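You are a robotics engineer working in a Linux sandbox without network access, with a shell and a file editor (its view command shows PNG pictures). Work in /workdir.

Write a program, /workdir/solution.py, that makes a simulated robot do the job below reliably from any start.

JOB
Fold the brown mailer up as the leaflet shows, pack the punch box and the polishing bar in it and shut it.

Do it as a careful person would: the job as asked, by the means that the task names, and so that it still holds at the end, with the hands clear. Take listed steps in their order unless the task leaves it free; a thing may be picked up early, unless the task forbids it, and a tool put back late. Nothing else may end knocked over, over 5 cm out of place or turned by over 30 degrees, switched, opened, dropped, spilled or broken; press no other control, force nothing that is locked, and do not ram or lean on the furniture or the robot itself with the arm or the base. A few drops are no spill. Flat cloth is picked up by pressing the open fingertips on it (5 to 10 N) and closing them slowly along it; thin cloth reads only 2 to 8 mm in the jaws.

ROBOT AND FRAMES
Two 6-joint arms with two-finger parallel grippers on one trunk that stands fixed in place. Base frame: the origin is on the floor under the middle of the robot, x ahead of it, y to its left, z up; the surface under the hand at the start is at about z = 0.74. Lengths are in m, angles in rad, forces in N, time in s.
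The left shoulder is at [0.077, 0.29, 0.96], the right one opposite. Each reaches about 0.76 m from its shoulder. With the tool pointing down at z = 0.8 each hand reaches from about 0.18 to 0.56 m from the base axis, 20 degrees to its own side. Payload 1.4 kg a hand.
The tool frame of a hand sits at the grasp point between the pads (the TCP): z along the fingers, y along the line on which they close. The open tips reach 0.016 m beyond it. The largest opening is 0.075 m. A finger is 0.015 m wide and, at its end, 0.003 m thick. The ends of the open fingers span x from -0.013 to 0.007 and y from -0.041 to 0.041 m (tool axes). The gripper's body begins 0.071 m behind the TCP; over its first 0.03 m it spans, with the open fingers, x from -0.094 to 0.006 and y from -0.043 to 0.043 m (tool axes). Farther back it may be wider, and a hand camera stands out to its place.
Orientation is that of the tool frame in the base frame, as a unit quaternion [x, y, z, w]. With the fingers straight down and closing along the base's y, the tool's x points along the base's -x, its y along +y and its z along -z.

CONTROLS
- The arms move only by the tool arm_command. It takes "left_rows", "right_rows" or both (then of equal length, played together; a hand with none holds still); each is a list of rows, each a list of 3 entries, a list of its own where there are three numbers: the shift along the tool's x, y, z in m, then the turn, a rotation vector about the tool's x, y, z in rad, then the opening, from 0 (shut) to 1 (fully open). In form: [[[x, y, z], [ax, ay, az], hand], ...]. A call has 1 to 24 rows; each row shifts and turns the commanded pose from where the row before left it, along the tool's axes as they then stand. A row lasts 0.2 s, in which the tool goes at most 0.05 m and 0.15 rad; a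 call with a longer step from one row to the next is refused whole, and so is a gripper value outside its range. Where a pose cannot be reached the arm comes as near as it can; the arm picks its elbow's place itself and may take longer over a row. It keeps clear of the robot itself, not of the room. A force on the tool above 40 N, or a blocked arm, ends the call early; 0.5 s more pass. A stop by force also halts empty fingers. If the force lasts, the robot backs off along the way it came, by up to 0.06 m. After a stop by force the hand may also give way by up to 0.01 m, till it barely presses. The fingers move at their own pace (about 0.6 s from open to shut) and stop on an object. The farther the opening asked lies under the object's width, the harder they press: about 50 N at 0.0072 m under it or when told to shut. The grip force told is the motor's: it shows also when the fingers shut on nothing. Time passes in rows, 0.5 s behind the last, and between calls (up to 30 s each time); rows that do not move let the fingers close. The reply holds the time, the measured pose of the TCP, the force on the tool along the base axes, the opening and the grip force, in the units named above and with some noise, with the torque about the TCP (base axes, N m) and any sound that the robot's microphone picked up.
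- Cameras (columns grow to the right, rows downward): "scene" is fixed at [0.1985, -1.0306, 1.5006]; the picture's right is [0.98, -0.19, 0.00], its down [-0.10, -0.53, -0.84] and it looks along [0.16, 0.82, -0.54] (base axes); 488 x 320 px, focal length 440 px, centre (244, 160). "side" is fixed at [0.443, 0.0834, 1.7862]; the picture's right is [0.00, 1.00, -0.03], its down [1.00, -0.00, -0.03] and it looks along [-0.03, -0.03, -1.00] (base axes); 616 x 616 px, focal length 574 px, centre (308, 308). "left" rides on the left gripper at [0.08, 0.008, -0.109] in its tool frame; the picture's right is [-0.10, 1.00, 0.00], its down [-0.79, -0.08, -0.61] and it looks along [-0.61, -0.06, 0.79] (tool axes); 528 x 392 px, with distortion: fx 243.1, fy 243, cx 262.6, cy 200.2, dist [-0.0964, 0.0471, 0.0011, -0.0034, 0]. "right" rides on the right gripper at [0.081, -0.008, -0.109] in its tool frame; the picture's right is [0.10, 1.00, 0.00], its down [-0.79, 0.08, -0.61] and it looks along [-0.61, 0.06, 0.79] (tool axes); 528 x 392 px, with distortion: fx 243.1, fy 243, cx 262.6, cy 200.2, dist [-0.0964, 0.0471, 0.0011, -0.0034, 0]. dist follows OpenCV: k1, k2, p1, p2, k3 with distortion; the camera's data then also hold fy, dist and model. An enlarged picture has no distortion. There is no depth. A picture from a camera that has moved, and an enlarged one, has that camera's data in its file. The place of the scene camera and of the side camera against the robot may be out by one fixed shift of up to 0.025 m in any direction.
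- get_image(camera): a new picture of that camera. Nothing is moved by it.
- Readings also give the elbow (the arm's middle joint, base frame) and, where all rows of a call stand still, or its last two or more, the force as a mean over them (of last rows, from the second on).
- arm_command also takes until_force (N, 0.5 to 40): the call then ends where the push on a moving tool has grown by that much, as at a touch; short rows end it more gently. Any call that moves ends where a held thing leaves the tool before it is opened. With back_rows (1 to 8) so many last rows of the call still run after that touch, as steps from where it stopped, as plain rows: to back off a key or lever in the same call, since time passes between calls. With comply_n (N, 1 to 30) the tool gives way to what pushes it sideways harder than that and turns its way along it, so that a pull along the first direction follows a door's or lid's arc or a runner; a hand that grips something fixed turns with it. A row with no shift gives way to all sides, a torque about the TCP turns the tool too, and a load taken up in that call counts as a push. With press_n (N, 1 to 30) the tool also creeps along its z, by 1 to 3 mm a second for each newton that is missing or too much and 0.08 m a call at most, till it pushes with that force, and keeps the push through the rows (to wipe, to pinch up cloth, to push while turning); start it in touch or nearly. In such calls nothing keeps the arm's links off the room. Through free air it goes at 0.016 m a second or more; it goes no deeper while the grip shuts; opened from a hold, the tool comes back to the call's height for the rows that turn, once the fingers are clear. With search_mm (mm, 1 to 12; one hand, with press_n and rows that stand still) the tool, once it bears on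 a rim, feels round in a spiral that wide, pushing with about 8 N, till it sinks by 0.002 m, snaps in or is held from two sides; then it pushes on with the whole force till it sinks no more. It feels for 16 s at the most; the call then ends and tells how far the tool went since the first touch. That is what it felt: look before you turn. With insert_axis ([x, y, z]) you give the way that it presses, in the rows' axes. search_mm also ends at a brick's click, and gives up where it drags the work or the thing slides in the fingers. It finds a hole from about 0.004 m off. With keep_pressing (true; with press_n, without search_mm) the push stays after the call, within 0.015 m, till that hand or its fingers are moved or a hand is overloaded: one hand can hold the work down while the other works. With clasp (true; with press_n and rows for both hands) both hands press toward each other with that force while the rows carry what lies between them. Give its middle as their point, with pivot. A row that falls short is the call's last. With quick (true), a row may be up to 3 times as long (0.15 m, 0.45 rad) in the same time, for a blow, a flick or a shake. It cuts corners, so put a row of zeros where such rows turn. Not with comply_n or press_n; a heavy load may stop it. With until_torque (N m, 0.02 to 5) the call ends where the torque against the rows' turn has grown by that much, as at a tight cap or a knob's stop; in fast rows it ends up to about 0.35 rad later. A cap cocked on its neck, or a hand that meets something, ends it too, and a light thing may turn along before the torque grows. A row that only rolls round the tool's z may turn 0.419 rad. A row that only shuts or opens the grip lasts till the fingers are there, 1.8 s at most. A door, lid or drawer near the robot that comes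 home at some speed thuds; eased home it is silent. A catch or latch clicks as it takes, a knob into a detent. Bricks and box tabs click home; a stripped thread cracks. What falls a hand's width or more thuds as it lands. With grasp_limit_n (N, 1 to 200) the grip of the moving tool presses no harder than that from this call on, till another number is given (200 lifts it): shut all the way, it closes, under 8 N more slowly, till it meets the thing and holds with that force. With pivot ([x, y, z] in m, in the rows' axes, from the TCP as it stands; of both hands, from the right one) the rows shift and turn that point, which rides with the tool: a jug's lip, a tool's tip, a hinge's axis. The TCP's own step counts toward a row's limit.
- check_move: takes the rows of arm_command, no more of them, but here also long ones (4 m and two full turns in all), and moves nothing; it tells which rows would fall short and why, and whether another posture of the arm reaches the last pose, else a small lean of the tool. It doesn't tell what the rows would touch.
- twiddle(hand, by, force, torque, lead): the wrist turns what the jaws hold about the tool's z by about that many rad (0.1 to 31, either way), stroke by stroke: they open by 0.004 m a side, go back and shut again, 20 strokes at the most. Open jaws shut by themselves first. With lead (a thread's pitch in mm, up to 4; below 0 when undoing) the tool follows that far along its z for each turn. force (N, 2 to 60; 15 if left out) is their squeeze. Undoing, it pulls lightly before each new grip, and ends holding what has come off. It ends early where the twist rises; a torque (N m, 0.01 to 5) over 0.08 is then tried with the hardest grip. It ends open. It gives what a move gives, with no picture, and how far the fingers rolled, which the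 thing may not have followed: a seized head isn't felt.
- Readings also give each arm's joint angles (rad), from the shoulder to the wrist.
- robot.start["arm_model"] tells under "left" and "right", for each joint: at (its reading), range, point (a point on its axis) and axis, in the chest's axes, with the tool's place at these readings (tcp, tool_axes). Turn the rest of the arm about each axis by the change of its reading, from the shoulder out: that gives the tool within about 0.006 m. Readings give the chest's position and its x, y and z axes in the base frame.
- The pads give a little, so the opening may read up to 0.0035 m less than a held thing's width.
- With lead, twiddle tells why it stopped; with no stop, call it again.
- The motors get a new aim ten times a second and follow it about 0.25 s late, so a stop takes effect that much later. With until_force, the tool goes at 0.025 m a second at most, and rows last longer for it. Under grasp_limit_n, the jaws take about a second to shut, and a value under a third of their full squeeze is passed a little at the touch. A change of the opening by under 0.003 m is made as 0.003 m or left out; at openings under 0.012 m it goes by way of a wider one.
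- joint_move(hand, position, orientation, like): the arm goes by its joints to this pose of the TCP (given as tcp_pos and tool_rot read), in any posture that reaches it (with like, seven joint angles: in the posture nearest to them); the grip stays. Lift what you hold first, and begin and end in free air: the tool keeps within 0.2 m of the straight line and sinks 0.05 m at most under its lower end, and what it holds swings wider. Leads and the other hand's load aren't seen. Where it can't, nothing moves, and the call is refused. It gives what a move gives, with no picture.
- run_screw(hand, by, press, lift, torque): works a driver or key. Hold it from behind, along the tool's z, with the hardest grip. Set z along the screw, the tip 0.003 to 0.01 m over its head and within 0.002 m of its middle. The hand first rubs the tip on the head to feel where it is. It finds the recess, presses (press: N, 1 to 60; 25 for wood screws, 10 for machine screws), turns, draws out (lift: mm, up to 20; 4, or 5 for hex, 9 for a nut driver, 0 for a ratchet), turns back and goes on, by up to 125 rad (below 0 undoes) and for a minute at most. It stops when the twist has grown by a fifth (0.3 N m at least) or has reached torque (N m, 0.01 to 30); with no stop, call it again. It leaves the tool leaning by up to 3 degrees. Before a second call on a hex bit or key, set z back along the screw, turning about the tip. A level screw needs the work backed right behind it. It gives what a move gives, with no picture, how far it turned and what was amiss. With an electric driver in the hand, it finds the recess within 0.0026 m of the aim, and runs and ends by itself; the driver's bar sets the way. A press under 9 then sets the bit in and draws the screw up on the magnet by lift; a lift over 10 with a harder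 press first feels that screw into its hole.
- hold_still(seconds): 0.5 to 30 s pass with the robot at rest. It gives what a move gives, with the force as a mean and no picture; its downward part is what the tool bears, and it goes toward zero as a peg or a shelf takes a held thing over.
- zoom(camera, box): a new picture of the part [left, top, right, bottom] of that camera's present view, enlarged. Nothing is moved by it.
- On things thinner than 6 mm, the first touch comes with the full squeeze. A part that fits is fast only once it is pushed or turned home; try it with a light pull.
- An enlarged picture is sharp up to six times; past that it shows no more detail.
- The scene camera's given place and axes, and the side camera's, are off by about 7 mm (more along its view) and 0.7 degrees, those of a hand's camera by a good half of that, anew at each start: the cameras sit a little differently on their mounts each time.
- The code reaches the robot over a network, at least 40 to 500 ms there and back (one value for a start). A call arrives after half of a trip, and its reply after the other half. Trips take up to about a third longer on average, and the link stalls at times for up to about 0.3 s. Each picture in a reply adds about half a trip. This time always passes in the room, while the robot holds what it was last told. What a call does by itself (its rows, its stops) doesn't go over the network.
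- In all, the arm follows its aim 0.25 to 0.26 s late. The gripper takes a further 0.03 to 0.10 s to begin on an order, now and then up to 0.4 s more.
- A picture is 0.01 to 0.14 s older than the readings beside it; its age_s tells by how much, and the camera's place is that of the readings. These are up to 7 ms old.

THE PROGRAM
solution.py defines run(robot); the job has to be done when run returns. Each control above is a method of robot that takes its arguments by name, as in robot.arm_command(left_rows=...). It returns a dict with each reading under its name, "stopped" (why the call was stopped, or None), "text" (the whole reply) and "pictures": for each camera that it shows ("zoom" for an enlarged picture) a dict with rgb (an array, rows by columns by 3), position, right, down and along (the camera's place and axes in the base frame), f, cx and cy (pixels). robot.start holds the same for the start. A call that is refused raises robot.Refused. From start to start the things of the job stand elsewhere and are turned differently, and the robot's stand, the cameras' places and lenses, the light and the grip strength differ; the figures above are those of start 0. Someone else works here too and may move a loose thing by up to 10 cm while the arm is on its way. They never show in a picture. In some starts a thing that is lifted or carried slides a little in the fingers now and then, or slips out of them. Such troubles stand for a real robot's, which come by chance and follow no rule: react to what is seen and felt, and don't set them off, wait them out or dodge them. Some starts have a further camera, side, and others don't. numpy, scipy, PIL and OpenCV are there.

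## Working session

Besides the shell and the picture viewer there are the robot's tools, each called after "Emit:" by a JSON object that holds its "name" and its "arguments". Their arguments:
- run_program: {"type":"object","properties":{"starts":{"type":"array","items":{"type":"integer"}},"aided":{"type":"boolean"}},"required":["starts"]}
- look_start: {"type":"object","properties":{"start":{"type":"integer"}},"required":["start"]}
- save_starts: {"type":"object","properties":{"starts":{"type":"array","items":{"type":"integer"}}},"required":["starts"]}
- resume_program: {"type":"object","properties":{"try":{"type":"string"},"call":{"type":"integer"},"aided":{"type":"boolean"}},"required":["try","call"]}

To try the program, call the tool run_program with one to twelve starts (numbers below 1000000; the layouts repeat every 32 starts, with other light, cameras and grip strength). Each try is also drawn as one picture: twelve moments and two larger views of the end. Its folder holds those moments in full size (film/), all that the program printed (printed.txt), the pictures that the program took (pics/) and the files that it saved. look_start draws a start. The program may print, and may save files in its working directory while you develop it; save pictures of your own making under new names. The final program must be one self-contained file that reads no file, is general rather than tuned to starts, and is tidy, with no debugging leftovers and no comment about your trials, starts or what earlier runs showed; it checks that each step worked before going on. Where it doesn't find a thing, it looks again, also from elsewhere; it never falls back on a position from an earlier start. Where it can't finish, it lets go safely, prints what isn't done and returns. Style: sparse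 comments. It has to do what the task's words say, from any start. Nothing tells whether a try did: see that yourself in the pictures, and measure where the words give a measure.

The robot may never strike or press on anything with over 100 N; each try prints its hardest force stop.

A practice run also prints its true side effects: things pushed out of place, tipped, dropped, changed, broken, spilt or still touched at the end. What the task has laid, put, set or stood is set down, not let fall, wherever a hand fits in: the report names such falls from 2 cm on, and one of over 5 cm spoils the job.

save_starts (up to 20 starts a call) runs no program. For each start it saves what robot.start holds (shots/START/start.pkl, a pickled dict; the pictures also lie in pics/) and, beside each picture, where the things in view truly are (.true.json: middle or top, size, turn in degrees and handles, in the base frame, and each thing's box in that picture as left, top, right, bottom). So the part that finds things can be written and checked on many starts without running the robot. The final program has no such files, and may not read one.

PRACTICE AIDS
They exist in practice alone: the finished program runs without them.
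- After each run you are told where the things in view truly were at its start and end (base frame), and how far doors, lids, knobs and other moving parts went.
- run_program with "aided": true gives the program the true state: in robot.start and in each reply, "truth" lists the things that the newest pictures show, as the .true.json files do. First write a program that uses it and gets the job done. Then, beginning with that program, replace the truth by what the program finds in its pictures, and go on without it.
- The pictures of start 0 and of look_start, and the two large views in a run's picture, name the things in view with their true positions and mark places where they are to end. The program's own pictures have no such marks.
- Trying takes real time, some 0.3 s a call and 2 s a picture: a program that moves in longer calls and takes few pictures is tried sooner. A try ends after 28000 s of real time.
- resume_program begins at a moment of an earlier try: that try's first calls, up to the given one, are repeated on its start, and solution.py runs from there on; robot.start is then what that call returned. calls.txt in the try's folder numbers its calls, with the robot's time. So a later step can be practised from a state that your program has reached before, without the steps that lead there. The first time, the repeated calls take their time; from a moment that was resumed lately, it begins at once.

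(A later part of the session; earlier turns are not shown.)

```bash
cd /workdir; cat src/c_arm.py
```

```text
# ---------------------------------------------------------------- the arms

Q_LOW = vec(-2.583, -1.536, .39, -1.536, .035, -2.059)
Q_HIGH = vec(3.019, 2.059, 3.054, 1.536, 3.107, 2.059)
UPPER_ARM, FOREARM, ELBOW_BEND, WRIST = .264, .2522, .2402, .074
WRIST_TO_TCP, TCP_TO_TIP = vec(.0438, 0, .1665), vec(0, 0, .016)
STIFFNESS, FRICTION = vec(80, 80, 80, 10, 10, 10), vec(.3, .55, .55, .06, .05, .05)
GIVE = vec(0, .018, .013, .084, .105, 0)
CAMERA_MOUNT = {1: (vec(.080, .008, -.1093), rot(np.radians([-28.45, -31.38, 91.8]))),
                -1: (vec(.080, -.008, -.1086), rot(np.radians([-30.58, -27.72, 81.1])))}
OPEN = 75
FINGER_BALLS = vec((1.5, 1.5, 11, 5), (0, 2, 2, 7), (-10, 2, 1, 6), (-1, 3, -11, 8), (-19, 3, -11, 8), (-2, 6, -27, 10),
                   (-19, 5, -27, 10), (-34, 4, -28, 8), (-4, 9, -45, 12), (-28, 8, -45, 12), (-54, 6, -45, 10),
                   (-78, 6, -54, 10)) / 1e3
BODY_BALLS = vec(*[(x, y, -80, 24) for x in (-74, -44, -14) for y in (-23, 0, 23)],
                 *[(-43, 0, z, 33) for z in (-115, -150, -185)],
                 (15, 0, -122, 13), (42, 0, -122, 13), (86, -10, -122, 24), (86, 10, -122, 24)) / 1e3


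def mount_point(side):
    return vec(.06, .3 * side, .96)


def forward(side, q):
    """TCP, tool axes and the arm's joint places; q may be a stack of postures."""
    q = np.asarray(q)[..., None]
    yaw = -side * q[..., 0, :]
    out, across = AHEAD * np.cos(yaw) + LEFT * np.sin(yaw), LEFT * np.cos(yaw) - AHEAD * np.sin(yaw)

    def link(pitch):
        return out * np.sin(pitch) + UP * np.cos(pitch)

    pitch = q[..., 1:4, :].sum(-2)
    shoulder = mount_point(side) + .02 * out
    elbow = shoulder + UPPER_ARM * link(q[..., 1, :])
    cuff = elbow + FOREARM * link(q[..., 1, :] + q[..., 2, :] - ELBOW_BEND)
    wrist = cuff + WRIST * link(pitch)
    axes = (np.stack([link(pitch + np.pi / 2), across, link(pitch)], -1)
            @ rot(-side * (q[..., 4, :] - np.pi / 2) * AHEAD) @ rot(-side * q[..., 5, :] * UP))
    return wrist + axes @ WRIST_TO_TCP, axes, (shoulder, elbow, cuff, wrist, across)


def inverse(side, tcp, axes):
    """The posture for a TCP pose, or None beyond the arm's length."""
    wrist = tcp - axes @ WRIST_TO_TCP - mount_point(side)
    yaw = np.arctan2(wrist[1], wrist[0])
    out, across, z = vec(np.cos(yaw), np.sin(yaw), 0), vec(-np.sin(yaw), np.cos(yaw), 0), axes[:, 2]
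    pitch = np.arctan2(z @ out, z[2]) % (2 * np.pi)
    reach, height = wrist @ out - .02 - WRIST * np.sin(pitch), wrist[2] - WRIST * np.cos(pitch)
    fold = (reach ** 2 + height ** 2 - UPPER_ARM ** 2 - FOREARM ** 2) / (2 * UPPER_ARM * FOREARM)
    if abs(fold) > 1:
        return None
    elbow = np.arccos(fold)
    lift = np.arctan2(reach, height) - np.arctan2(FOREARM * np.sin(elbow), UPPER_ARM + FOREARM * fold)
    x = out * np.cos(pitch) - UP * np.sin(pitch)
    return vec(-side * yaw, lift, elbow + ELBOW_BEND, pitch - lift - elbow - ELBOW_BEND,
               np.pi / 2 + side * np.arcsin(np.clip(z @ across, -1, 1)),
               -side * np.arctan2(axes[:, 0] @ np.cross(z, x), axes[:, 0] @ x))


def sag(q):
    """How far the joints give under the arm's weight, beyond their readings."""
    lift, elbow, cuff, wrist = (q[..., k] for k in (1, 2, 3, 4))
    pitch = lift + elbow + cuff
    hand = (WRIST + .05 * np.sin(wrist)) * np.sin(pitch)
    forearm = hand + FOREARM * np.sin(lift + elbow - ELBOW_BEND)
    levers = [0 * lift, forearm + UPPER_ARM * np.sin(lift), forearm, hand, -.05 * np.cos(wrist) * np.cos(pitch), 0 * lift]
    return np.stack(levers, -1) * GIVE


def joint_room(q):
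    return -1 if q is None else min((q - Q_LOW).min(), (Q_HIGH - q).min())


def tip_corner(axes, normal, gap=0):
    """From the middle of the fingertips to their corner that first meets a face with this normal."""
    x, y, _ = np.clip(normal @ axes / .08, -1, 1)
    return axes @ vec(1.5 - 5.5 * x, -(gap / 2 + 3) * y, 0) / 1e3


@dataclass
class Way:
    """A waypoint: fingertips, tool axes, finger gap and the force to exert. None keeps what was."""
    tip: np.ndarray = None
    axes: np.ndarray = None
    gap: float = None
    force: np.ndarray = None

    def shifted(self, by):
        return replace(self, tip=self.tip + by)


class Hand:
    """One arm: its calibration, the waypoint it is sent to and the rows that wait to be played."""

    def __init__(self, name, side, reading):
        self.name, self.side = name, side
        self.errors = np.zeros(18)
        self.load = np.zeros((0, 4))
        self.read(reading)
        self.restart(min(OPEN, self.opening))

    def read(self, reading):
        self.tcp = vec(*reading[self.name + '_tcp_pos']), Rotation.from_quat(reading[self.name + '_tool_rot']).as_matrix()
        self.measured = inverse(self.side, *self.tcp)
        self.opening = reading[self.name + '_opening'] * 1e3

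    def restart(self, gap):
        self.command, self.sent = self.tcp, (Way(*self.tool(self.measured), gap, ZERO), self.measured, np.zeros(6))
        self.cancel()

    def calibrate(self, errors):
        self.errors = errors
        self.sent = replace(self.way, **dict(zip(('tip', 'axes'), self.tool(self.q)))), self.q, self.slack
        self.cancel()

    def cancel(self):
        self.way, self.q, self.slack, self.rows = *self.sent, []

    def tool(self, q, errors=None):
        """True fingertips and tool axes. The errors: joint zeros, shift and turn of the arm and of its camera."""
        errors = self.errors if errors is None else errors
        tcp, axes, _ = forward(self.side, q + errors[:6] + sag(q))
        tilt, base = rot(errors[9:12]), mount_point(self.side)
        return base + errors[6:9] + (tcp + axes @ TCP_TO_TIP - base) @ tilt.T, tilt @ axes

    def posture(self, tip, axes):
        tilt, base = rot(self.errors[9:12]), mount_point(self.side)
        q = inverse(self.side, base + (tip - axes @ TCP_TO_TIP - base - self.errors[6:9]) @ tilt, tilt.T @ axes)
        return None if q is None else q - self.errors[:6] - sag(q - self.errors[:6])

    def camera(self, q, errors=None):
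        errors = self.errors if errors is None else errors
        tip, axes = self.tool(q, errors)
        place, turn = CAMERA_MOUNT[self.side]
        return tip + axes @ (place + errors[12:15] - TCP_TO_TIP), axes @ rot(errors[15:]) @ turn

    def aim(self, azimuth, lean, roll=0):
        """Tool axes: the fingers lean by so much toward an azimuth, counted from ahead toward the other side."""
        return about(UP, -self.side * azimuth) @ about(LEFT, -lean) @ DOWN @ about(UP, -self.side * roll)

    def balls(self, q, gap=None):
        """Balls (x, y, z, radius) that fill the hand, its load and the arm; q may be a stack."""
        finger = FINGER_BALLS + vec(0, (self.way.gap if gap is None else gap) / 2e3, 0, 0)
        local = np.vstack([finger, finger * vec(1, -1, 1, 1), self.load, BODY_BALLS])
        tip, axes = self.tool(q)
        places = tip[..., None, :] + (local[:, :3] - TCP_TO_TIP) @ np.swapaxes(axes, -1, -2)
        shoulder, elbow, cuff, wrist, across = forward(self.side, q + self.errors[:6])[2]
        motor = np.cross(unit(wrist - cuff), across)
        knee = elbow + .057 * np.cross(unit(cuff - elbow), across)
        arm = [(wrist + k * motor, .038) for k in (.04, .065, .088)] + [((wrist + cuff) / 2, .034)]
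        arm += [(cuff + (knee - cuff) * k, .046) for k in np.linspace(0, 1, 7)]
        arm += [(elbow + (shoulder - elbow) * k, .05) for k in np.linspace(0, 1, 5)]
        places = np.concatenate([places, np.stack([place for place, _ in arm], -2)], -2)
        radii = np.broadcast_to(np.r_[local[:, 3], [radius for _, radius in arm]], places.shape[:-1])
        return np.concatenate([places, radii[..., None]], -1)

    def jacobian(self, q):
        tips = self.tool(q + np.vstack([np.zeros(6), np.eye(6) * 1e-5]))[0]
        return (tips[1:] - tips[0]).T / 1e-5

    def lag(self):
        """How far the fingertips are from their waypoint."""
        return self.tool(self.measured)[0] - self.way.tip

    def add(self, way):
        """Queues one row. The joints are springs, so the command leads by the force and by their friction."""
        q = self.posture(way.tip, way.axes)
        if joint_room(q) < 0:
            raise Trouble(f'the {self.name} arm cannot reach')
        self.slack = np.clip(self.slack + (q - self.q) / .004, -1, 1)
        lead = (way.force @ self.jacobian(q) + .8 * FRICTION * self.slack) / STIFFNESS
        self.rows.append((*forward(self.side, np.clip(q + lead, Q_LOW, Q_HIGH))[:2], way))
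        self.q, self.way = q, way

    def line(self, *ways, step=.03):
        for way in ways:
            a = self.way
            b = replace(a, **{key: value for key, value in vars(way).items() if value is not None})
            turn = rotvec(a.axes.T @ b.axes)
            count = int(np.ceil(max(1, norm(b.tip - a.tip) / step, norm(turn) / .09, norm(b.force - a.force) / 3.5) - 1e-6))
            for k in np.arange(1, count + 1) / count:
                self.add(Way(a.tip + (b.tip - a.tip) * k, a.axes @ rot(turn * k), b.gap, a.force + (b.force - a.force) * k))

    def pause(self, rows, **change):
        self.line(*[Way(**change)] * rows)

    def shift(self, by, step=.03):
        self.line(Way(force=ZERO), Way(self.way.tip + by), step=step)

    def withdraw(self, distance, gap=None):
        self.line(Way(gap=gap, force=ZERO))
        self.pause(2)
        self.shift(-distance * self.way.axes[:, 2])

    def swing(self, q, gap):
        """Goes to a posture in a straight line of the joints."""
        start = self.q
        tips, axes = self.tool(np.linspace(start, q, 21))
        turns = norm(rotvec(np.swapaxes(axes[:-1], 1, 2) @ axes[1:]))
        count = int(20 * max(norm(np.diff(tips, axis=0)).max() / .04, turns.max() / .125, np.abs(q - start).max() / 2.6)) + 1
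        for tip, axes in zip(*self.tool(np.linspace(start, q, count + 1)[1:])):
            self.add(Way(tip, axes, gap, ZERO))
```

```bash
cd /workdir; cat src/d_vision.py
```

```text
# ---------------------------------------------------------------- seeing

CELL = .004
PLAN = np.stack([*np.meshgrid(np.arange(0, .9, CELL), np.arange(-.62, .62, CELL), indexing='ij')], -1)
PLAN = np.dstack([PLAN, np.full(PLAN.shape[:2], TABLE)])


class View:
    """A picture with its camera. doubt tells how far that camera may be out (m, rad)."""

    def __init__(self, picture):
        self.rgb = picture['rgb'].astype('f4')
        self.size = vec(*self.rgb.shape[1::-1])
        self.eye = vec(*picture['position'])
        self.axes = Rotation.from_matrix(np.stack([picture[key] for key in ('right', 'down', 'along')], 1)).as_matrix()
        self.focal = vec(picture['f'], picture.get('fy', picture['f']))
        self.centre = vec(picture['cx'], picture['cy']) - .5
        self.distortion = picture.get('dist', np.zeros(5))
        self.doubt, self.balls = (0, 0), np.zeros((0, 4))
        self.agreed = self.share = 0

    def blind(self, balls):
        """Notes the balls of the arms that can stand in this camera's way, slightly grown."""
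        balls = np.c_[(balls[:, :3] - self.eye) @ self.axes, balls[:, 3] + .004]
        self.balls = balls[norm(balls[:, :3]) > balls[:, 3] + .035]

    def pixel(self, local):
        k1, k2, p1, p2, _ = self.distortion
        x, y = (local[..., k] / np.maximum(local[..., 2], 1e-3) for k in (0, 1))
        r = np.minimum(x * x + y * y, 4)
        gain = 1 + k1 * r + k2 * r * r
        return self.centre + self.focal * np.stack([x * gain + 2 * p1 * x * y + p2 * (r + 2 * x * x),
                                                    y * gain + p1 * (r + 2 * y * y) + 2 * p2 * x * y], -1)

    def project(self, points):
        return self.pixel((points - self.eye) @ self.axes)

    def shows(self, points):
        local = (points.reshape(-1, 3) - self.eye) @ self.axes
        pixels = self.pixel(local)
        shown = ((pixels > 2) & (pixels < self.size - 3)).all(1)
        shown[shown] = ~shaded(ZERO, local[shown], self.balls)
        return shown.reshape(points.shape[:-1])

    def nudge(self, twist):
        self.eye, self.axes = self.eye + twist[:3], rot(twist[3:]) @ self.axes

    def table_colour(self, points):
        """The colour at those of the table's points that are least brown, or None if too few are in view."""
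        colours = sample(self.rgb, self.project(points[None]))[0][self.shows(points)]
        colours = colours[colours.min(1) > 25]
        if len(colours) < 40:
            return None
        warmth = colours[:, 0] / colours[:, 2]
        return np.median(colours[warmth <= np.percentile(warmth, 30) * 1.05], 0)

    def balance(self, table):
        """Scales the colours so that the table is grey 1; the card then stands out as red less blue."""
        self.rgb = self.rgb / table
        red, blue = self.rgb[..., 0], self.rgb[..., 2]
        self.warmth = red - blue
        self.card = np.clip((self.warmth / (red + blue + .15) - .13) / .06, -1, 1)


def sample(image, pixels):
    pixels = np.clip(pixels, -9, 9999).astype('f4')
    return cv2.remap(image, pixels[..., 0], pixels[..., 1], cv2.INTER_LINEAR, borderMode=cv2.BORDER_REPLICATE)


def best_match(plan, template, step, middle, span):
    """Pose and score of a template's best fit to a plan of the table, within a span round a middle."""
    size = len(template)
    padded = cv2.copyMakeBorder(plan.astype('f4'), *[size // 2] * 4, cv2.BORDER_CONSTANT)
    allowed = (np.abs(PLAN[..., :2] - middle) < span).all(-1).astype('u1')
    matches = []
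    for yaw in range(-180, 180, step):
        turned = cv2.warpAffine(template.astype('f4'), cv2.getRotationMatrix2D((size // 2,) * 2, yaw, 1), (size, size))
        _, score, _, (column, row) = cv2.minMaxLoc(cv2.matchTemplate(padded, turned, cv2.TM_CCORR), allowed)
        matches.append((vec(*PLAN[row, column, :2], yaw), score))
    return max(matches, key=lambda match: match[1])


def find_blank(views):
    """Rough pose of the flat blank and how well it fits (1 at best)."""
    shape = np.zeros((135, 135), 'u1')
    for outline in OUTLINE:
        cv2.fillPoly(shape, [np.round((outline[:, ::-1] / CELL + 67) * 16).astype('i4')], 1, shift=4)
    ring = cv2.dilate(shape, cv2.getStructuringElement(cv2.MORPH_ELLIPSE, (19, 19))) - shape
    shown = [view.shows(PLAN) for view in views]
    card = sum(sample(view.card, view.project(PLAN)) * part for view, part in zip(views, shown)) / np.maximum(sum(shown), 1)
    return best_match(card, (shape / shape.sum() - ring / ring.sum()) / 2, 5, (.45, 0), (.25, .36))


ITEM_HALF = {'punch box': vec(.0525, .018, .0085), 'polishing bar': vec(.0475, .018, .0085)}


def item_box(name, pose):
    return about(UP, pose[2]), vec(*pose[:2], TABLE + ITEM_HALF[name][2]), ITEM_HALF[name]


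def coloured(name, points):
    """Which points of an item are blue or green rather than under its white label."""
    if name == 'punch box':
        return (points[..., 1] > .007) | (points[..., 2] < ITEM_HALF[name][2])
    return np.abs(points[..., 0]) > .0275


def tint_of(view, name):
    channel = 2 if name == 'punch box' else 1
    tint = (view.rgb[..., channel] - np.delete(view.rgb, channel, 2).max(2)) / (view.rgb[..., channel] + .15)
    return np.clip((tint - .15) / .1, -1, 1)


def shown_inside(view, mailer):
    """Those points of a level grid inside the folded mailer that are in view."""
    points = np.array([mailer.at(w, v, 25) for w in range(-60, 61, 6) for v in range(-39, 40, 6)])
    return points[view.shows(points) & ~mailer.sight(view.eye, points, -1)[0]]


def tinted_area(view, name, mailer):
    points = shown_inside(view, mailer)
    return len(points) and (sample(tint_of(view, name), view.project(points[None])) > 0).sum() * .006 ** 2


def find_item(view, name, middle=(.45, 0), span=(.32, .56)):
    """Pose of an item on the table, and how well it fits (1 at best)."""
    half, tint = ITEM_HALF[name], tint_of(view, name)
    white = cv2.dilate(np.clip((view.rgb.min(2) - 1.15) / .15, -1, 1), np.ones((3, 3)))
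    looks = np.dstack([tint, np.minimum(-tint, (white + .4) / 1.4)]).astype('f4')

    def weights(points, counted):
        kinds = np.stack([coloured(name, points), ~coloured(name, points)], -1) * counted[..., None]
        return kinds / kinds.reshape(-1, 2).sum(0) / 2

    cells = np.dstack([*np.mgrid[-15:16, -15:16] * CELL, np.full((31, 31), half[2])])
    top = PLAN + UP * 2 * half[2]
    plan = sample(looks, view.project(top)) * view.shows(top)[..., None]
    first, _ = best_match(plan, weights(cells, (np.abs(cells) <= half).all(-1)), 15, middle, span)

    grid = np.stack(np.meshgrid(*[np.linspace(-1, 1, n) for n in (53, 19, 7)]), -1).reshape(-1, 3)
    normals = np.trunc(grid)
    on_face = np.abs(normals).sum(1) == 1
    points, normals = grid[on_face] * half, normals[on_face]

    def misfit(x):
        axes, centre, _ = item_box(name, x * (.01, .01, 10))
        world = centre + points @ axes.T
        facing = np.maximum((normals @ axes.T) @ unit(view.eye - centre), 0)
        seen = sample(looks, view.project(world[None]))[0] * view.shows(world)[:, None]
        return -(seen * weights(points, facing * ((normals[:, 2] > 0) | coloured(name, points)))).sum()

    starts = [(first + (0, 0, flip)) / (.01, .01, 10) for flip in (0, 180)]
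    best = min((minimize(misfit, x, method='Nelder-Mead', options={'initial_simplex': x + np.eye(4, 3) - .25, 'xatol': .02,
                                                                    'fatol': .002}) for x in starts), key=lambda fit: fit.fun)
    return best.x * (.01, .01, 10), -best.fun


def shown_edges(view, mailer, chosen=slice(None)):
    """Cut edges at which the card gives way to something less brown: panel, place, outward and along directions."""
    panel = EDGE_PANEL[chosen]
    axes = mailer.axes[panel]
    points = mailer.origins[panel] + np.einsum('nij,nj->ni', axes, EDGE_POINT[chosen])
    out, normal = np.einsum('nij,nj->ni', axes, EDGE_OUT[chosen]), axes[:, :, 2]
    ray = unit(view.eye - points)
    facing, cut = (ray * normal).sum(1), (ray * out).sum(1)
    points = points + normal * (np.sign(facing) * HALF_CARD)[:, None]
    keep = (np.abs(facing) > .12) & view.shows(points)
    covered, backed = mailer.sight(view.eye, points[keep] + out[keep] * .002, panel[keep])
    keep[keep] = ~covered & (~backed | (cut[keep] > .3))
    return panel[keep], points[keep], out[keep], np.cross(normal, out)[keep]


def measure_edges(view, points, out, along, reach):
    """For each edge point: the direction in which the picture places it, the offset found (m) and its contrast."""
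    across = unit(np.cross(view.eye - points, along))
    across *= np.sign((across * out).sum(1))[:, None]
    grain = norm(view.eye - points) / view.focal[0]
    step = np.maximum(reach / 10, grain / 2)[:, None]
    offsets = step * np.arange(-13, 14)
    lines = points[:, None] + across[:, None] * offsets[..., None]
    profile = sum(sample(view.warmth, view.project(lines + along[:, None] * k)) for k in (-.0017, 0, .0017)) / 3
    fall = (profile[:, :-4] + profile[:, 1:-3] - profile[:, 3:-1] - profile[:, 4:]) / 2
    rows = np.arange(len(points))
    peak = 1 + np.argmax((fall * np.exp(-.5 * (np.arange(-11, 12) / 8) ** 2))[:, 1:-1], 1)
    before, top, after = (fall[rows, peak + k] for k in (-1, 0, 1))
    fine = np.clip((after - before) / np.maximum(2 * (2 * top - before - after), 1e-6), -.5, .5)
    return across, (peak - 11 + fine) * step[:, 0], top, np.maximum(reach / 5, grain * .6)


def fit_edges(views, mailer, doubt, reaches):
    """Fits the mailer, within the doubt of each of its numbers, and the cameras to the edges in the pictures.

    Returns the mailer and, for each panel, how many edge points were in view and how many were found in place.
    """
    scale = np.r_[doubt, np.ravel([np.repeat(view.doubt, 3) for view in views])]
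    first, moved = mailer.state, np.zeros(len(scale))
    for reach in reaches:
        pivots = mailer.origins + np.einsum('nij,nj->ni', mailer.axes, HINGE_POINT)
        spins = np.einsum('nij,nj->ni', mailer.axes, np.vstack([UP, HINGE_AXIS[1:]])) * np.radians(1)
        blocks = []
        for k, view in enumerate(views):
            panel, points, out, along = shown_edges(view, mailer)
            if not len(panel):
                continue
            across, offset, contrast, noise = measure_edges(view, points, out, along, reach)
            slope = np.zeros((len(panel), len(scale)))
            slope[:, :2] = across[:, :2]
            slope[:, 2:19] = (np.cross(spins, points[:, None] - pivots) * across[:, None]).sum(-1) * CARRIED.T[panel]
            slope[:, 19 + 6 * k:25 + 6 * k] = -np.hstack([across, np.cross(points - view.eye, across)])
            blocks.append((slope / noise[:, None], offset / noise, contrast > .1, panel, np.full(len(panel), k)))
        if not blocks:
            return mailer, np.zeros((2, len(NAMES)))
        slope, offset, found, panel, source = (np.concatenate(part) for part in zip(*blocks))
        scaled, change = slope * scale, np.zeros(len(scale))
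        for width in (3, 2, 1.5, 1, 1):
            weight = .3 * found / (1 + ((offset - scaled @ change) / width) ** 2) ** 2
            change = np.linalg.solve(np.eye(len(scale)) + (scaled.T * weight) @ scaled, scaled.T @ (weight * offset) - moved)
        moved += change
        mailer = Mailer(first + (moved * scale)[:19], mailer.side)
        for k, view in enumerate(views):
            view.nudge((change * scale)[19 + 6 * k:25 + 6 * k])
    placed = found & (np.abs(offset - scaled @ change) < 1.5)
    for k, view in enumerate(views):
        part = slope[:, 19 + 6 * k:25 + 6 * k]
        view.information, view.agreed = (part.T * weight) @ part, (placed & (source == k)).sum()
        view.share = view.agreed / max(1, (source == k).sum())
    return mailer, np.array([np.bincount(panel, counted, len(NAMES)) for counted in (None, placed)])


def track(views, mailer, worked):
    return fit_edges(views, mailer, np.r_[.004, .004, 2, [5] * 16], (.012, .008, .005, .003, .003))[0]


def register(view, pose):
    """Finds where the camera of a view is, given the pose of the flat blank. Tells whether that worked."""
    blank = flat_blank(pose)
    _, points, out, _ = shown_edges(view, blank)
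    if len(points) < 70:
        return False
    sides = (np.stack([points - out * .007, points + out * .007]) - view.eye) @ view.axes
    distance = norm(blank.origins[0] - view.eye)
    shifts = np.arange(-8, 9) * .006 / distance
    turns = np.array(list(itertools.product(shifts, shifts, np.radians([-6, -3, 0, 3, 6]))))
    inside, outside = (sample(view.card, view.pixel(side @ rot(turns))).mean(1) for side in sides)
    view.axes = view.axes @ rot(turns[np.argmax(inside - outside)])
    view.doubt = .015, .03
    fit_edges([view], blank, np.zeros(19), (.016, .012, .008, .005, .003, .003))
    return view.agreed > 70 and view.share > .6


def carried(eye, axes, start, end):
    turn = about(UP, end[2] - start[2])
    return vec(*end[:2], 0) + turn @ (eye - vec(*start[:2], 0)), turn @ axes


def fingertips(errors=np.zeros(18)):
    return [vec(*[(x, sign * (OPEN / 2 + y), z) for x, z, thick in ((7, 16, 2.6), (-4, 16, 2.6), (7, -8, 6), (-25, -8, 6))
                  for y in (0, thick)]) / 1e3 - errors[12:15] for sign in (-1, 1)]


def find_fingertips(hand, view):
    """Pixels of the two open fingertips in a hand's own picture; NaN where one does not stand out."""
    bright = cv2.resize(view.rgb.max(2), None, fx=4, fy=4, interpolation=cv2.INTER_LINEAR)
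    place, turn = CAMERA_MOUNT[hand.side]
    found, kernel = [], np.ones((13, 13), 'u1')
    for corners in fingertips():
        pixels = view.pixel((corners - place) @ turn)
        u, v = np.round((pixels[0] + .5) * 4).astype(int)
        shape = np.zeros((104, 120), 'u1')
        outline = np.round(((pixels + .5) * 4 - .5 - (u - 60, v - 24)) * 16).astype('i4')
        cv2.fillConvexPoly(shape, cv2.convexHull(outline), 1, shift=4)
        inner, outer = shape - cv2.erode(shape, kernel), cv2.dilate(shape, kernel) - shape
        window = bright[v - 124:v + 180, u - 160:u + 160]
        window = np.clip((window - np.percentile(window, 4) - .15) / .85, 0, 1).astype('f4')
        match = cv2.matchTemplate(window, (outer / outer.sum() - inner / inner.sum()).astype('f4'), cv2.TM_CCORR)
        _, score, _, at = cv2.minMaxLoc(match)
        found.append(pixels[0] + (vec(*at) - 100) / 4 if score > .4 else vec(np.nan, np.nan))
    return np.array(found)


ERROR_DOUBT = np.r_[np.radians([.6, .8, .8, 2.5, 1.8, 3]), .005, .003, .003, np.radians([.5, .7, .4]),
                    .005, .003, .005, np.radians([.4] * 3)]


def solve_errors(hands, shots, pose):
    """Arm errors and the blank's pose that explain registered hand views; also each view's misfit."""
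    floor = np.diag(np.r_[[.0004] * 3, np.radians([.12] * 3)] ** 2)
    whiten = [np.linalg.inv(np.linalg.cholesky(np.linalg.inv(view.information + np.eye(6)) + floor)) for _, _, view in shots]
    tips = [np.nanmedian([view.tips for owner, _, view in shots if owner is hand], 0) for hand in hands]

    def misfit(x):
        errors = dict(zip(hands, x[3:].reshape(2, 18) * ERROR_DOUBT))
        out = []
        for (hand, q, view), white in zip(shots, whiten):
            eye, axes = carried(*hand.camera(q, errors[hand]), pose + x[:3] * (.01, .01, 1), pose)
            out.append(white @ np.r_[eye - view.eye, rotvec(axes @ view.axes.T)])
        for hand, seen in zip(hands, tips):
            place, turn = CAMERA_MOUNT[hand.side]
            lens = next(view for owner, _, view in shots if owner is hand)
            local = (np.array(fingertips(errors[hand]))[:, 0] - place) @ rot(errors[hand][15:]) @ turn
            out.append(np.nan_to_num(lens.pixel(local) - seen).ravel() / .4)
        return np.concatenate(out + [x[3:] / 3, x[:3] / 10]) * np.r_[[1] * (6 * len(shots) + 8), [3] * 39]

    result = least_squares(misfit, np.zeros(39), loss='soft_l1', f_scale=2, xtol=1e-5, ftol=1e-6)
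    misfits = np.sqrt((result.fun[:6 * len(shots)].reshape(-1, 6) ** 2).mean(1))
    return result.x[3:].reshape(2, 18) * ERROR_DOUBT, pose + result.x[:3] * (.01, .01, 1), misfits


def find_table_edge(views, mailer, way, span, across):
    """Where the grey top ends along a direction, within a span: the line at which the views turn another colour."""
    steps = np.arange(*span, .002)
    points = steps[:, None, None] * way + np.arange(*across, .008)[:, None] * (1 - np.abs(way) - UP) + UP * TABLE
    bare = box_distance(points, mailer.boxes()) > .015
    total, count = np.zeros((2, len(steps) - 4))
    for view in views:
        colour, shown = sample(view.rgb, view.project(points)), view.shows(points) & bare
        unlike = np.minimum(np.ptp(colour, axis=-1) / colour.sum(-1).clip(.1) * 12, 1) + (colour.max(-1) < .5)
        both = shown[:-4] & shown[4:]
        total += ((unlike[4:] - unlike[:-4]) * both).sum(1)
        count += both.sum(1)
    change = total / (count + 30)
    return steps[4 + np.argmax(change >= min(.35, change.max() * .9))]
```

```bash
cd /workdir; cat src/e_rig.py src/f_scout.py
```

```text
# ---------------------------------------------------------------- the robot

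FIXTURES = [upright_box((-1, -2, 0), (2, 2, TABLE)),
            upright_box((-.2, -.34, .8), (.185, .34, .875)),
            upright_box((-.2, -.06, .8), (.06, .06, 2))]
JOINT_LEVER = vec(.45, .45, .3, .25, .22, .15)
MARGIN = .016


class Stopped(Trouble):
    """The robot ended a move early."""

    def __init__(self, reason, meant):
        super().__init__(reason)
        self.meant = meant


class Rig:
    """Moves the two arms round what is known to be in the way."""

    def __init__(self, robot):
        self.robot = robot
        self.hands = self.left, self.right = Hand('left', 1, robot.start), Hand('right', -1, robot.start)
        self.mailer = self.edge = self.holder = None
        self.items, self.widths = {}, {hand: .31 for hand in self.hands}
        self.random = np.random.default_rng(0)

    def other(self, hand):
        return self.right if hand is self.left else self.left

    def go(self, **options):
        """Plays the queued rows of both hands together. Tells whether something clicked."""
        moving = [hand for hand in self.hands if hand.rows]
        count = max([len(hand.rows) for hand in moving], default=0)
        goals = [hand.rows + hand.rows[-1:] * (count - len(hand.rows)) for hand in moving]
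        rows, clicked = {hand.name + '_rows': [] for hand in moving}, False
        for step in zip(*goals):
            moves = [(tcp - hand.command[0], rotvec(hand.command[1].T @ axes)) for hand, (tcp, axes, _) in zip(moving, step)]
            parts = int(max(max(norm(shift) / .049, norm(turn) / .148) for shift, turn in moves)) + 1
            for hand, (shift, turn), (tcp, axes, way) in zip(moving, moves, step):
                for k in range(parts):
                    local = shift @ hand.command[1] @ rot(turn * k / parts) / parts
                    rows[hand.name + '_rows'].append([local.tolist(), (turn / parts).tolist(), min(1., way.gap / OPEN)])
                hand.command = tcp, axes
        for hand in moving:
            hand.sent, hand.rows = (hand.way, hand.q, hand.slack), []
        for start in range(0, max(map(len, rows.values()), default=0), 24):
            reply = self.robot.arm_command(**{key: part[start:start + 24] for key, part in rows.items()}, **options)
            clicked |= self.take(reply)
        return clicked

    def take(self, reply):
        for hand in self.hands:
            hand.read(reply)
        reason = reply['stopped'] or next((str(text) for key, text in reply.items() if 'out of reach' in key), None)
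        if reason:
            meant = [hand.way for hand in self.hands]
            for hand in self.hands:
                hand.restart(hand.way.gap)
            raise Stopped(reason, meant)
        return 'click' in str(reply.get('heard'))

    def squeeze(self, **options):
        """Plays the queued rows and carries on to their end even if the fingers lose what they squeeze."""
        try:
            return self.go(**options)
        except Stopped as stop:
            if 'left the tool' not in str(stop):
                raise
            for hand, way in zip(self.hands, stop.meant):
                hand.line(way)
            return self.squeeze(**options)

    def braced(self, hand):
        """Plays the hand's rows while the other hand leans against their push."""
        other, share = self.other(hand), vec(.8, .8, 0)
        force = other.way.force + hand.sent[0].force * share
        for _, _, way in hand.rows:
            other.add(replace(other.way, force=force - way.force * share))
        self.go()

    def wait(self, seconds):
        self.go()
        self.take(self.robot.hold_still(seconds=seconds))

    def leaflet(self):
        """x beyond which the leaflet may stand."""
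        return max(.625, (self.edge or 0) + .39)

    def room(self):
        slant = about(LEFT, 25)
        return FIXTURES + [upright_box((.3, self.widths[self.left] + .09, 0), (2, 2, .82)),
                           upright_box((.2, -2, 0), (2, -self.widths[self.right] - .08, .79)),
                           (slant, vec(self.leaflet(), 0, TABLE) + slant[:, 0] * .5, vec(.5, 2, 2))]

    def obstacles(self):
        items = [item_box(name, pose) for name, pose in self.items.items()]
        return self.room() + items + (self.mailer.boxes() if self.mailer else [])

    def ease(self, hand, *ways):
        """How much room the joints have at the worst of these waypoints; below 0 if one cannot be taken."""
        postures = [hand.posture(way.tip, way.axes) for way in ways]
        least = min(map(joint_room, postures))
        if least < 0:
            return -1
        balls = hand.balls(np.array(postures), 0)[:, 2 * len(FINGER_BALLS) + len(hand.load):]
        return least - .03 if (box_distance(balls[..., :3], self.room()) > balls[..., 3]).all() else -1

    def clearance(self, hand, balls):
        """How far each ball of this arm is from the room's things and from the other arm."""
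        other = self.other(hand)
        return np.minimum(box_distance(balls[..., :3], self.obstacles()) - balls[..., 3], apart(balls, other.balls(other.q)))

    def route(self, hand, goal, gap):
        """Postures that lead to the goal: the shortest free way through a map that is checked only where needed."""
        ends = hand.balls(np.array([hand.q, goal]), gap)
        given = self.clearance(hand, ends) - .003

        def free(a, b, margin):
            balls = hand.balls(np.linspace(a, b, int(np.abs(b - a) @ JOINT_LEVER / .025) + 3), gap)
            eased = given[:, None] + .25 * norm(balls[..., :3] - ends[:, None, :, :3])
            return (self.clearance(hand, balls) >= np.minimum(margin, eased.min(0))).all()

        if free(hand.q, goal, MARGIN):
            return [goal]
        nodes = [hand.q, goal, hand.posture(vec(.33, .3 * hand.side, .97), hand.aim(50, 15))]
        for tip, axes in zip(*hand.tool(np.array(nodes[:2]))):
            for way in (UP, -axes[:, 2], LEFT * hand.side, unit(UP + LEFT * hand.side)):
                nodes += [hand.posture(tip + way * length, axes) for length in (.04, .1)]
        for margin, more in ((MARGIN, 30), (MARGIN * .7, 50), (MARGIN * .4, 80)):
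            for blend in self.random.dirichlet((1, 1, .5), more):
                nodes.append(blend @ np.array(nodes[:3]) + self.random.normal(0, .07, 6) / JOINT_LEVER * .7)
            nodes = nodes[:2] + [q for q in nodes[2:] if joint_room(q) > .03 and free(q, q, margin)]
            cost = cdist(*[np.array(nodes) * JOINT_LEVER] * 2) + .02
            checked = set()
            for _ in range(400):
                before = dijkstra(cost, indices=1, return_predecessors=True)[1]
                if before[0] < 0:
                    break
                path = [0]
                while path[-1] != 1:
                    path.append(before[path[-1]])
                for a, b in zip(path, path[1:]):
                    if (a, b) not in checked and not free(nodes[a], nodes[b], margin):
                        cost[a, b] = cost[b, a] = np.inf
                        break
                    checked.add((a, b))
                else:
                    return [nodes[k] for k in path[1:]]
        raise Trouble(f'the {hand.name} arm finds no free way')

    def travel(self, hand, way, room=.06):
        """Queues a free way to a waypoint; an idle other hand makes room. The fingers close early and open late."""
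        goal = hand.posture(way.tip, way.axes)
        if joint_room(goal) < 0:
            raise Trouble(f'the {hand.name} arm cannot reach')
        other = self.other(hand)
        if other.way.gap == OPEN and apart(hand.balls(goal, way.gap), other.balls(other.q)).min() < room:
            self.go()
            self.retire(other)
        start = len(hand.rows)
        for q in self.route(hand, goal, way.gap):
            hand.swing(q, min(way.gap, hand.way.gap))
        for _, _, passed in hand.rows[start:][-4:]:
            passed.gap = way.gap

    def visit(self, hand, q):
        self.travel(hand, Way(*hand.tool(q), OPEN), 0)
        hand.pause(1)
        self.go()

    def retire(self, *hands):
        for hand in hands:
            self.travel(hand, Way(vec(.31, .3 * hand.side, .98), hand.aim(55, 32), OPEN), -1)
            self.go()


# ---------------------------------------------------------------- looking

BENCH = PLAN[::3, ::3].reshape(-1, 3)
BENCH = BENCH[(np.abs(BENCH[:, 1]) < .33) & (BENCH[:, 0] < .63)]


class Scout(Rig):
    """Takes pictures and keeps up with where the mailer and the items are."""

    def __init__(self, robot):
        super().__init__(robot)
        self.lenses = {name: View(picture) for name, picture in robot.start['pictures'].items()}
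        self.fixed = [name for name in self.lenses if name not in ('left', 'right')]
        self.greys, self.views = {}, []

    def lens(self, camera, postures):
        """A camera as it stands with the arms in these postures."""
        lens = self.lenses[camera]
        for hand, q in zip(self.hands, postures):
            if hand.name == camera:
                lens.eye, lens.axes = hand.camera(q)
        lens.blind(np.vstack([hand.balls(q, hand.opening if q is hand.measured else OPEN) for hand, q in zip(self.hands, postures)]))
        return lens

    def picture(self, camera, points=None):
        """A view from a camera, enlarged round the given points."""
        lens = self.lens(camera, [hand.measured for hand in self.hands])
        pixels = vec(ZERO[:2], lens.size) if points is None else lens.project(points).clip(0, lens.size)
        part = max(((np.ptp(pixels, axis=0) + lens.size * .08) / lens.size).max(), 1 / 6)
        if part > .84:
            view = View(self.robot.get_image(camera=camera)['pictures'][camera])
        else:
            corner = ((pixels.min(0) + pixels.max(0) - lens.size * part) / 2).clip(0, lens.size * (1 - part))
            box = np.r_[corner, corner + lens.size * part].astype(int).tolist()
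            view = View(self.robot.zoom(camera=camera, box=box)['pictures']['zoom'])
        view.camera, view.eye, view.axes, view.balls = camera, lens.eye, lens.axes, lens.balls
        view.doubt = (.0005, .0003) if camera in self.fixed else (.0007, .002)
        bare = BENCH[BENCH[:, 0] > (self.edge or .4) + .02]
        if self.mailer:
            bare = bare[(box_distance(bare, self.mailer.boxes()) > .025) & ~self.mailer.sight(view.eye, bare, -1)[0]]
        if (grey := view.table_colour(bare)) is not None:
            self.greys[camera] = grey
        view.balance(self.greys.get(camera, np.full(3, 128, 'f4')))
        return view

    def viewpoints(self, hand, target, count, distances):
        """Random free postures from which the hand's camera looks down at the target, past its fingers."""
        place, found = CAMERA_MOUNT[hand.side][0], []
        for _ in range(count * 60):
            axes = hand.aim(*self.random.uniform((-10, 0, -60), (115, 55, 110)))
            sight = axes @ vec(-sin(20), 0, cos(20))
            q = hand.posture(target - sight * self.random.uniform(*distances) - axes @ (place - TCP_TO_TIP), axes)
            if sight[2] < -sin(33) and joint_room(q) > .1 and self.clearance(hand, hand.balls(q, OPEN)).min() > .025:
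                found.append(q)
                if len(found) == count:
                    break
        return found

    def scan(self, hand):
        """A view of some part of the table on the hand's side."""
        target = vec(*self.random.uniform((.3, 0), (.6, .4)) * (1, hand.side), TABLE)
        for q in self.viewpoints(hand, target, 1, (.33, .45)):
            self.visit(hand, q)
        return self.picture(hand.name)

    def survey(self):
        """Finds the flat blank, calibrates arms and cameras on it, then finds the table's edge and the items."""
        self.mailer = None
        self.retire(*self.hands)
        wide = [self.picture(camera) for camera in self.lenses]
        for hand in self.hands * 3:
            pose, score = find_blank(wide)
            if score > .6:
                break
            wide.append(self.scan(hand))
            self.retire(hand)
        self.mailer = flat_blank(pose)
        shots, stills = self.tour()
        good = [shot for shot in shots if register(shot[2], pose)]
        for _ in range(2):
            if min(sum(owner is hand for owner, _, _ in good) for hand in self.hands) < 4:
                raise Trouble('the blank is not where it seemed to be')
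            errors, found, misfits = solve_errors(self.hands, good, pose)
            for hand, q, view in shots:
                view.eye, view.axes = hand.camera(q, errors[self.hands.index(hand)])
            pose, good = found, [shot for shot in shots if register(shot[2], found)]
        if np.percentile(misfits, 80) > 3:
            raise Trouble('the views of the blank disagree')
        for hand, each in zip(self.hands, errors):
            hand.calibrate(each)
        self.mailer = flat_blank(pose)
        self.fixed = [view.camera for view in stills if register(view, pose)]
        for view in stills + wide:
            source = next((still for still in stills if still.camera == view.camera), None)
            if source:
                self.lenses[view.camera].eye, self.lenses[view.camera].axes = view.eye, view.axes = source.eye, source.axes
        views = [view for view in wide if view.camera in self.fixed] + [view for _, _, view in good]
        self.edge = -find_table_edge(views, self.mailer, -AHEAD, (-.46, -.15), (-.3, .3))
        self.widths = {hand: find_table_edge(views, self.mailer, LEFT * hand.side, (.26, .58), (self.edge + .02, .7))
                       for hand in self.hands}
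        for name in ITEM_HALF:
            self.locate(name, views)

    def tour(self):
        """Views of the blank by each hand from varied postures, and the least hidden one by each fixed camera."""
        stops, shots, stills = {}, [], {}
        for hand in self.hands:
            postures, chosen = self.viewpoints(hand, self.mailer.at(0, 50, 0), 60, (.2, .33)), []
            while postures and len(chosen) < 9:
                chosen.append(max(postures, key=lambda q: norm(np.array(chosen + [hand.q]) - q).min()))
            stops[hand] = chosen
        for hand, count in ((self.left, 5), (self.right, 9), (self.left, 4)):
            for _ in range(min(count, len(stops[hand])) + 1):
                for camera in self.fixed:
                    shown = len(shown_edges(self.lens(camera, [each.measured for each in self.hands]), self.mailer)[0])
                    if shown > stills.get(camera, (0,))[0] * 1.2:
                        stills[camera] = shown, self.picture(camera, self.mailer.corners())
                if count and stops[hand]:
                    self.visit(hand, stops[hand].pop(np.argmin(np.abs(np.array(stops[hand]) - hand.q).max(1))))
                    view = self.picture(hand.name)
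                    view.tips = find_fingertips(hand, view)
                    shots.append((hand, hand.measured, view))
                    count -= 1
            self.retire(hand)
        return shots, [view for _, view in stills.values()]

    def locate(self, name, views=()):
        """Finds an item on the table: in the given views, else in new ones from here and there."""
        hands = [hand for hand in self.hands if hand is not self.holder]
        hands.sort(key=lambda hand: hand.side * self.items.get(name, (0, -1 if name == 'polishing bar' else 1))[1], reverse=True)
        for attempt in range(10):
            for view in views:
                pose, score = find_item(view, name)
                if score > .45:
                    self.items[name] = pose
                    return
            if attempt:
                views = [self.scan(hands[attempt // 4 % len(hands)])]
                self.retire(*hands)
            else:
                views = [self.picture(camera) for camera in self.fixed]
        raise Trouble(f'the {name} is nowhere to be seen')

    def vantage(self, hand, worked):
        """A posture from which the hand sees much of the mailer, the worked panels most, and hides little."""
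        weights = np.array([1 if name in worked else .2 for name in NAMES])

        def worth(q):
            postures = [q if each is hand else each.measured for each in self.hands]
            lenses = [self.lens(camera, postures) for camera in [hand.name] + self.fixed]
            seen = [np.bincount(shown_edges(lens, self.mailer)[0], minlength=len(NAMES)) for lens in lenses]
            if 'floor' in worked:
                seen[0][0] = len(shown_inside(lenses[0], self.mailer))
            return (np.sqrt(seen[0]) + np.sqrt(sum(seen))) @ weights - np.abs(q - hand.q) @ JOINT_LEVER * 5

        target = self.mailer.corners().mean(0)
        return max(self.viewpoints(hand, target, 24, (.27, .4)), key=worth, default=hand.q)

    def look(self, worked=(), moving=True):
        """Updates the mailer from new pictures. The creases of the worked panels may stand anywhere."""
        for _ in range(4):
            for hand in self.hands:
                if moving and hand is not self.holder:
                    self.visit(hand, self.vantage(hand, worked))
            cameras = [hand.name for hand in self.hands] + self.fixed
            self.views = [self.picture(camera, self.mailer.corners()) for camera in cameras]
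            if mailer := track(self.views, self.mailer, worked):
                self.mailer = mailer
                return
            moving = True
        raise Trouble('the mailer cannot be made out')
```

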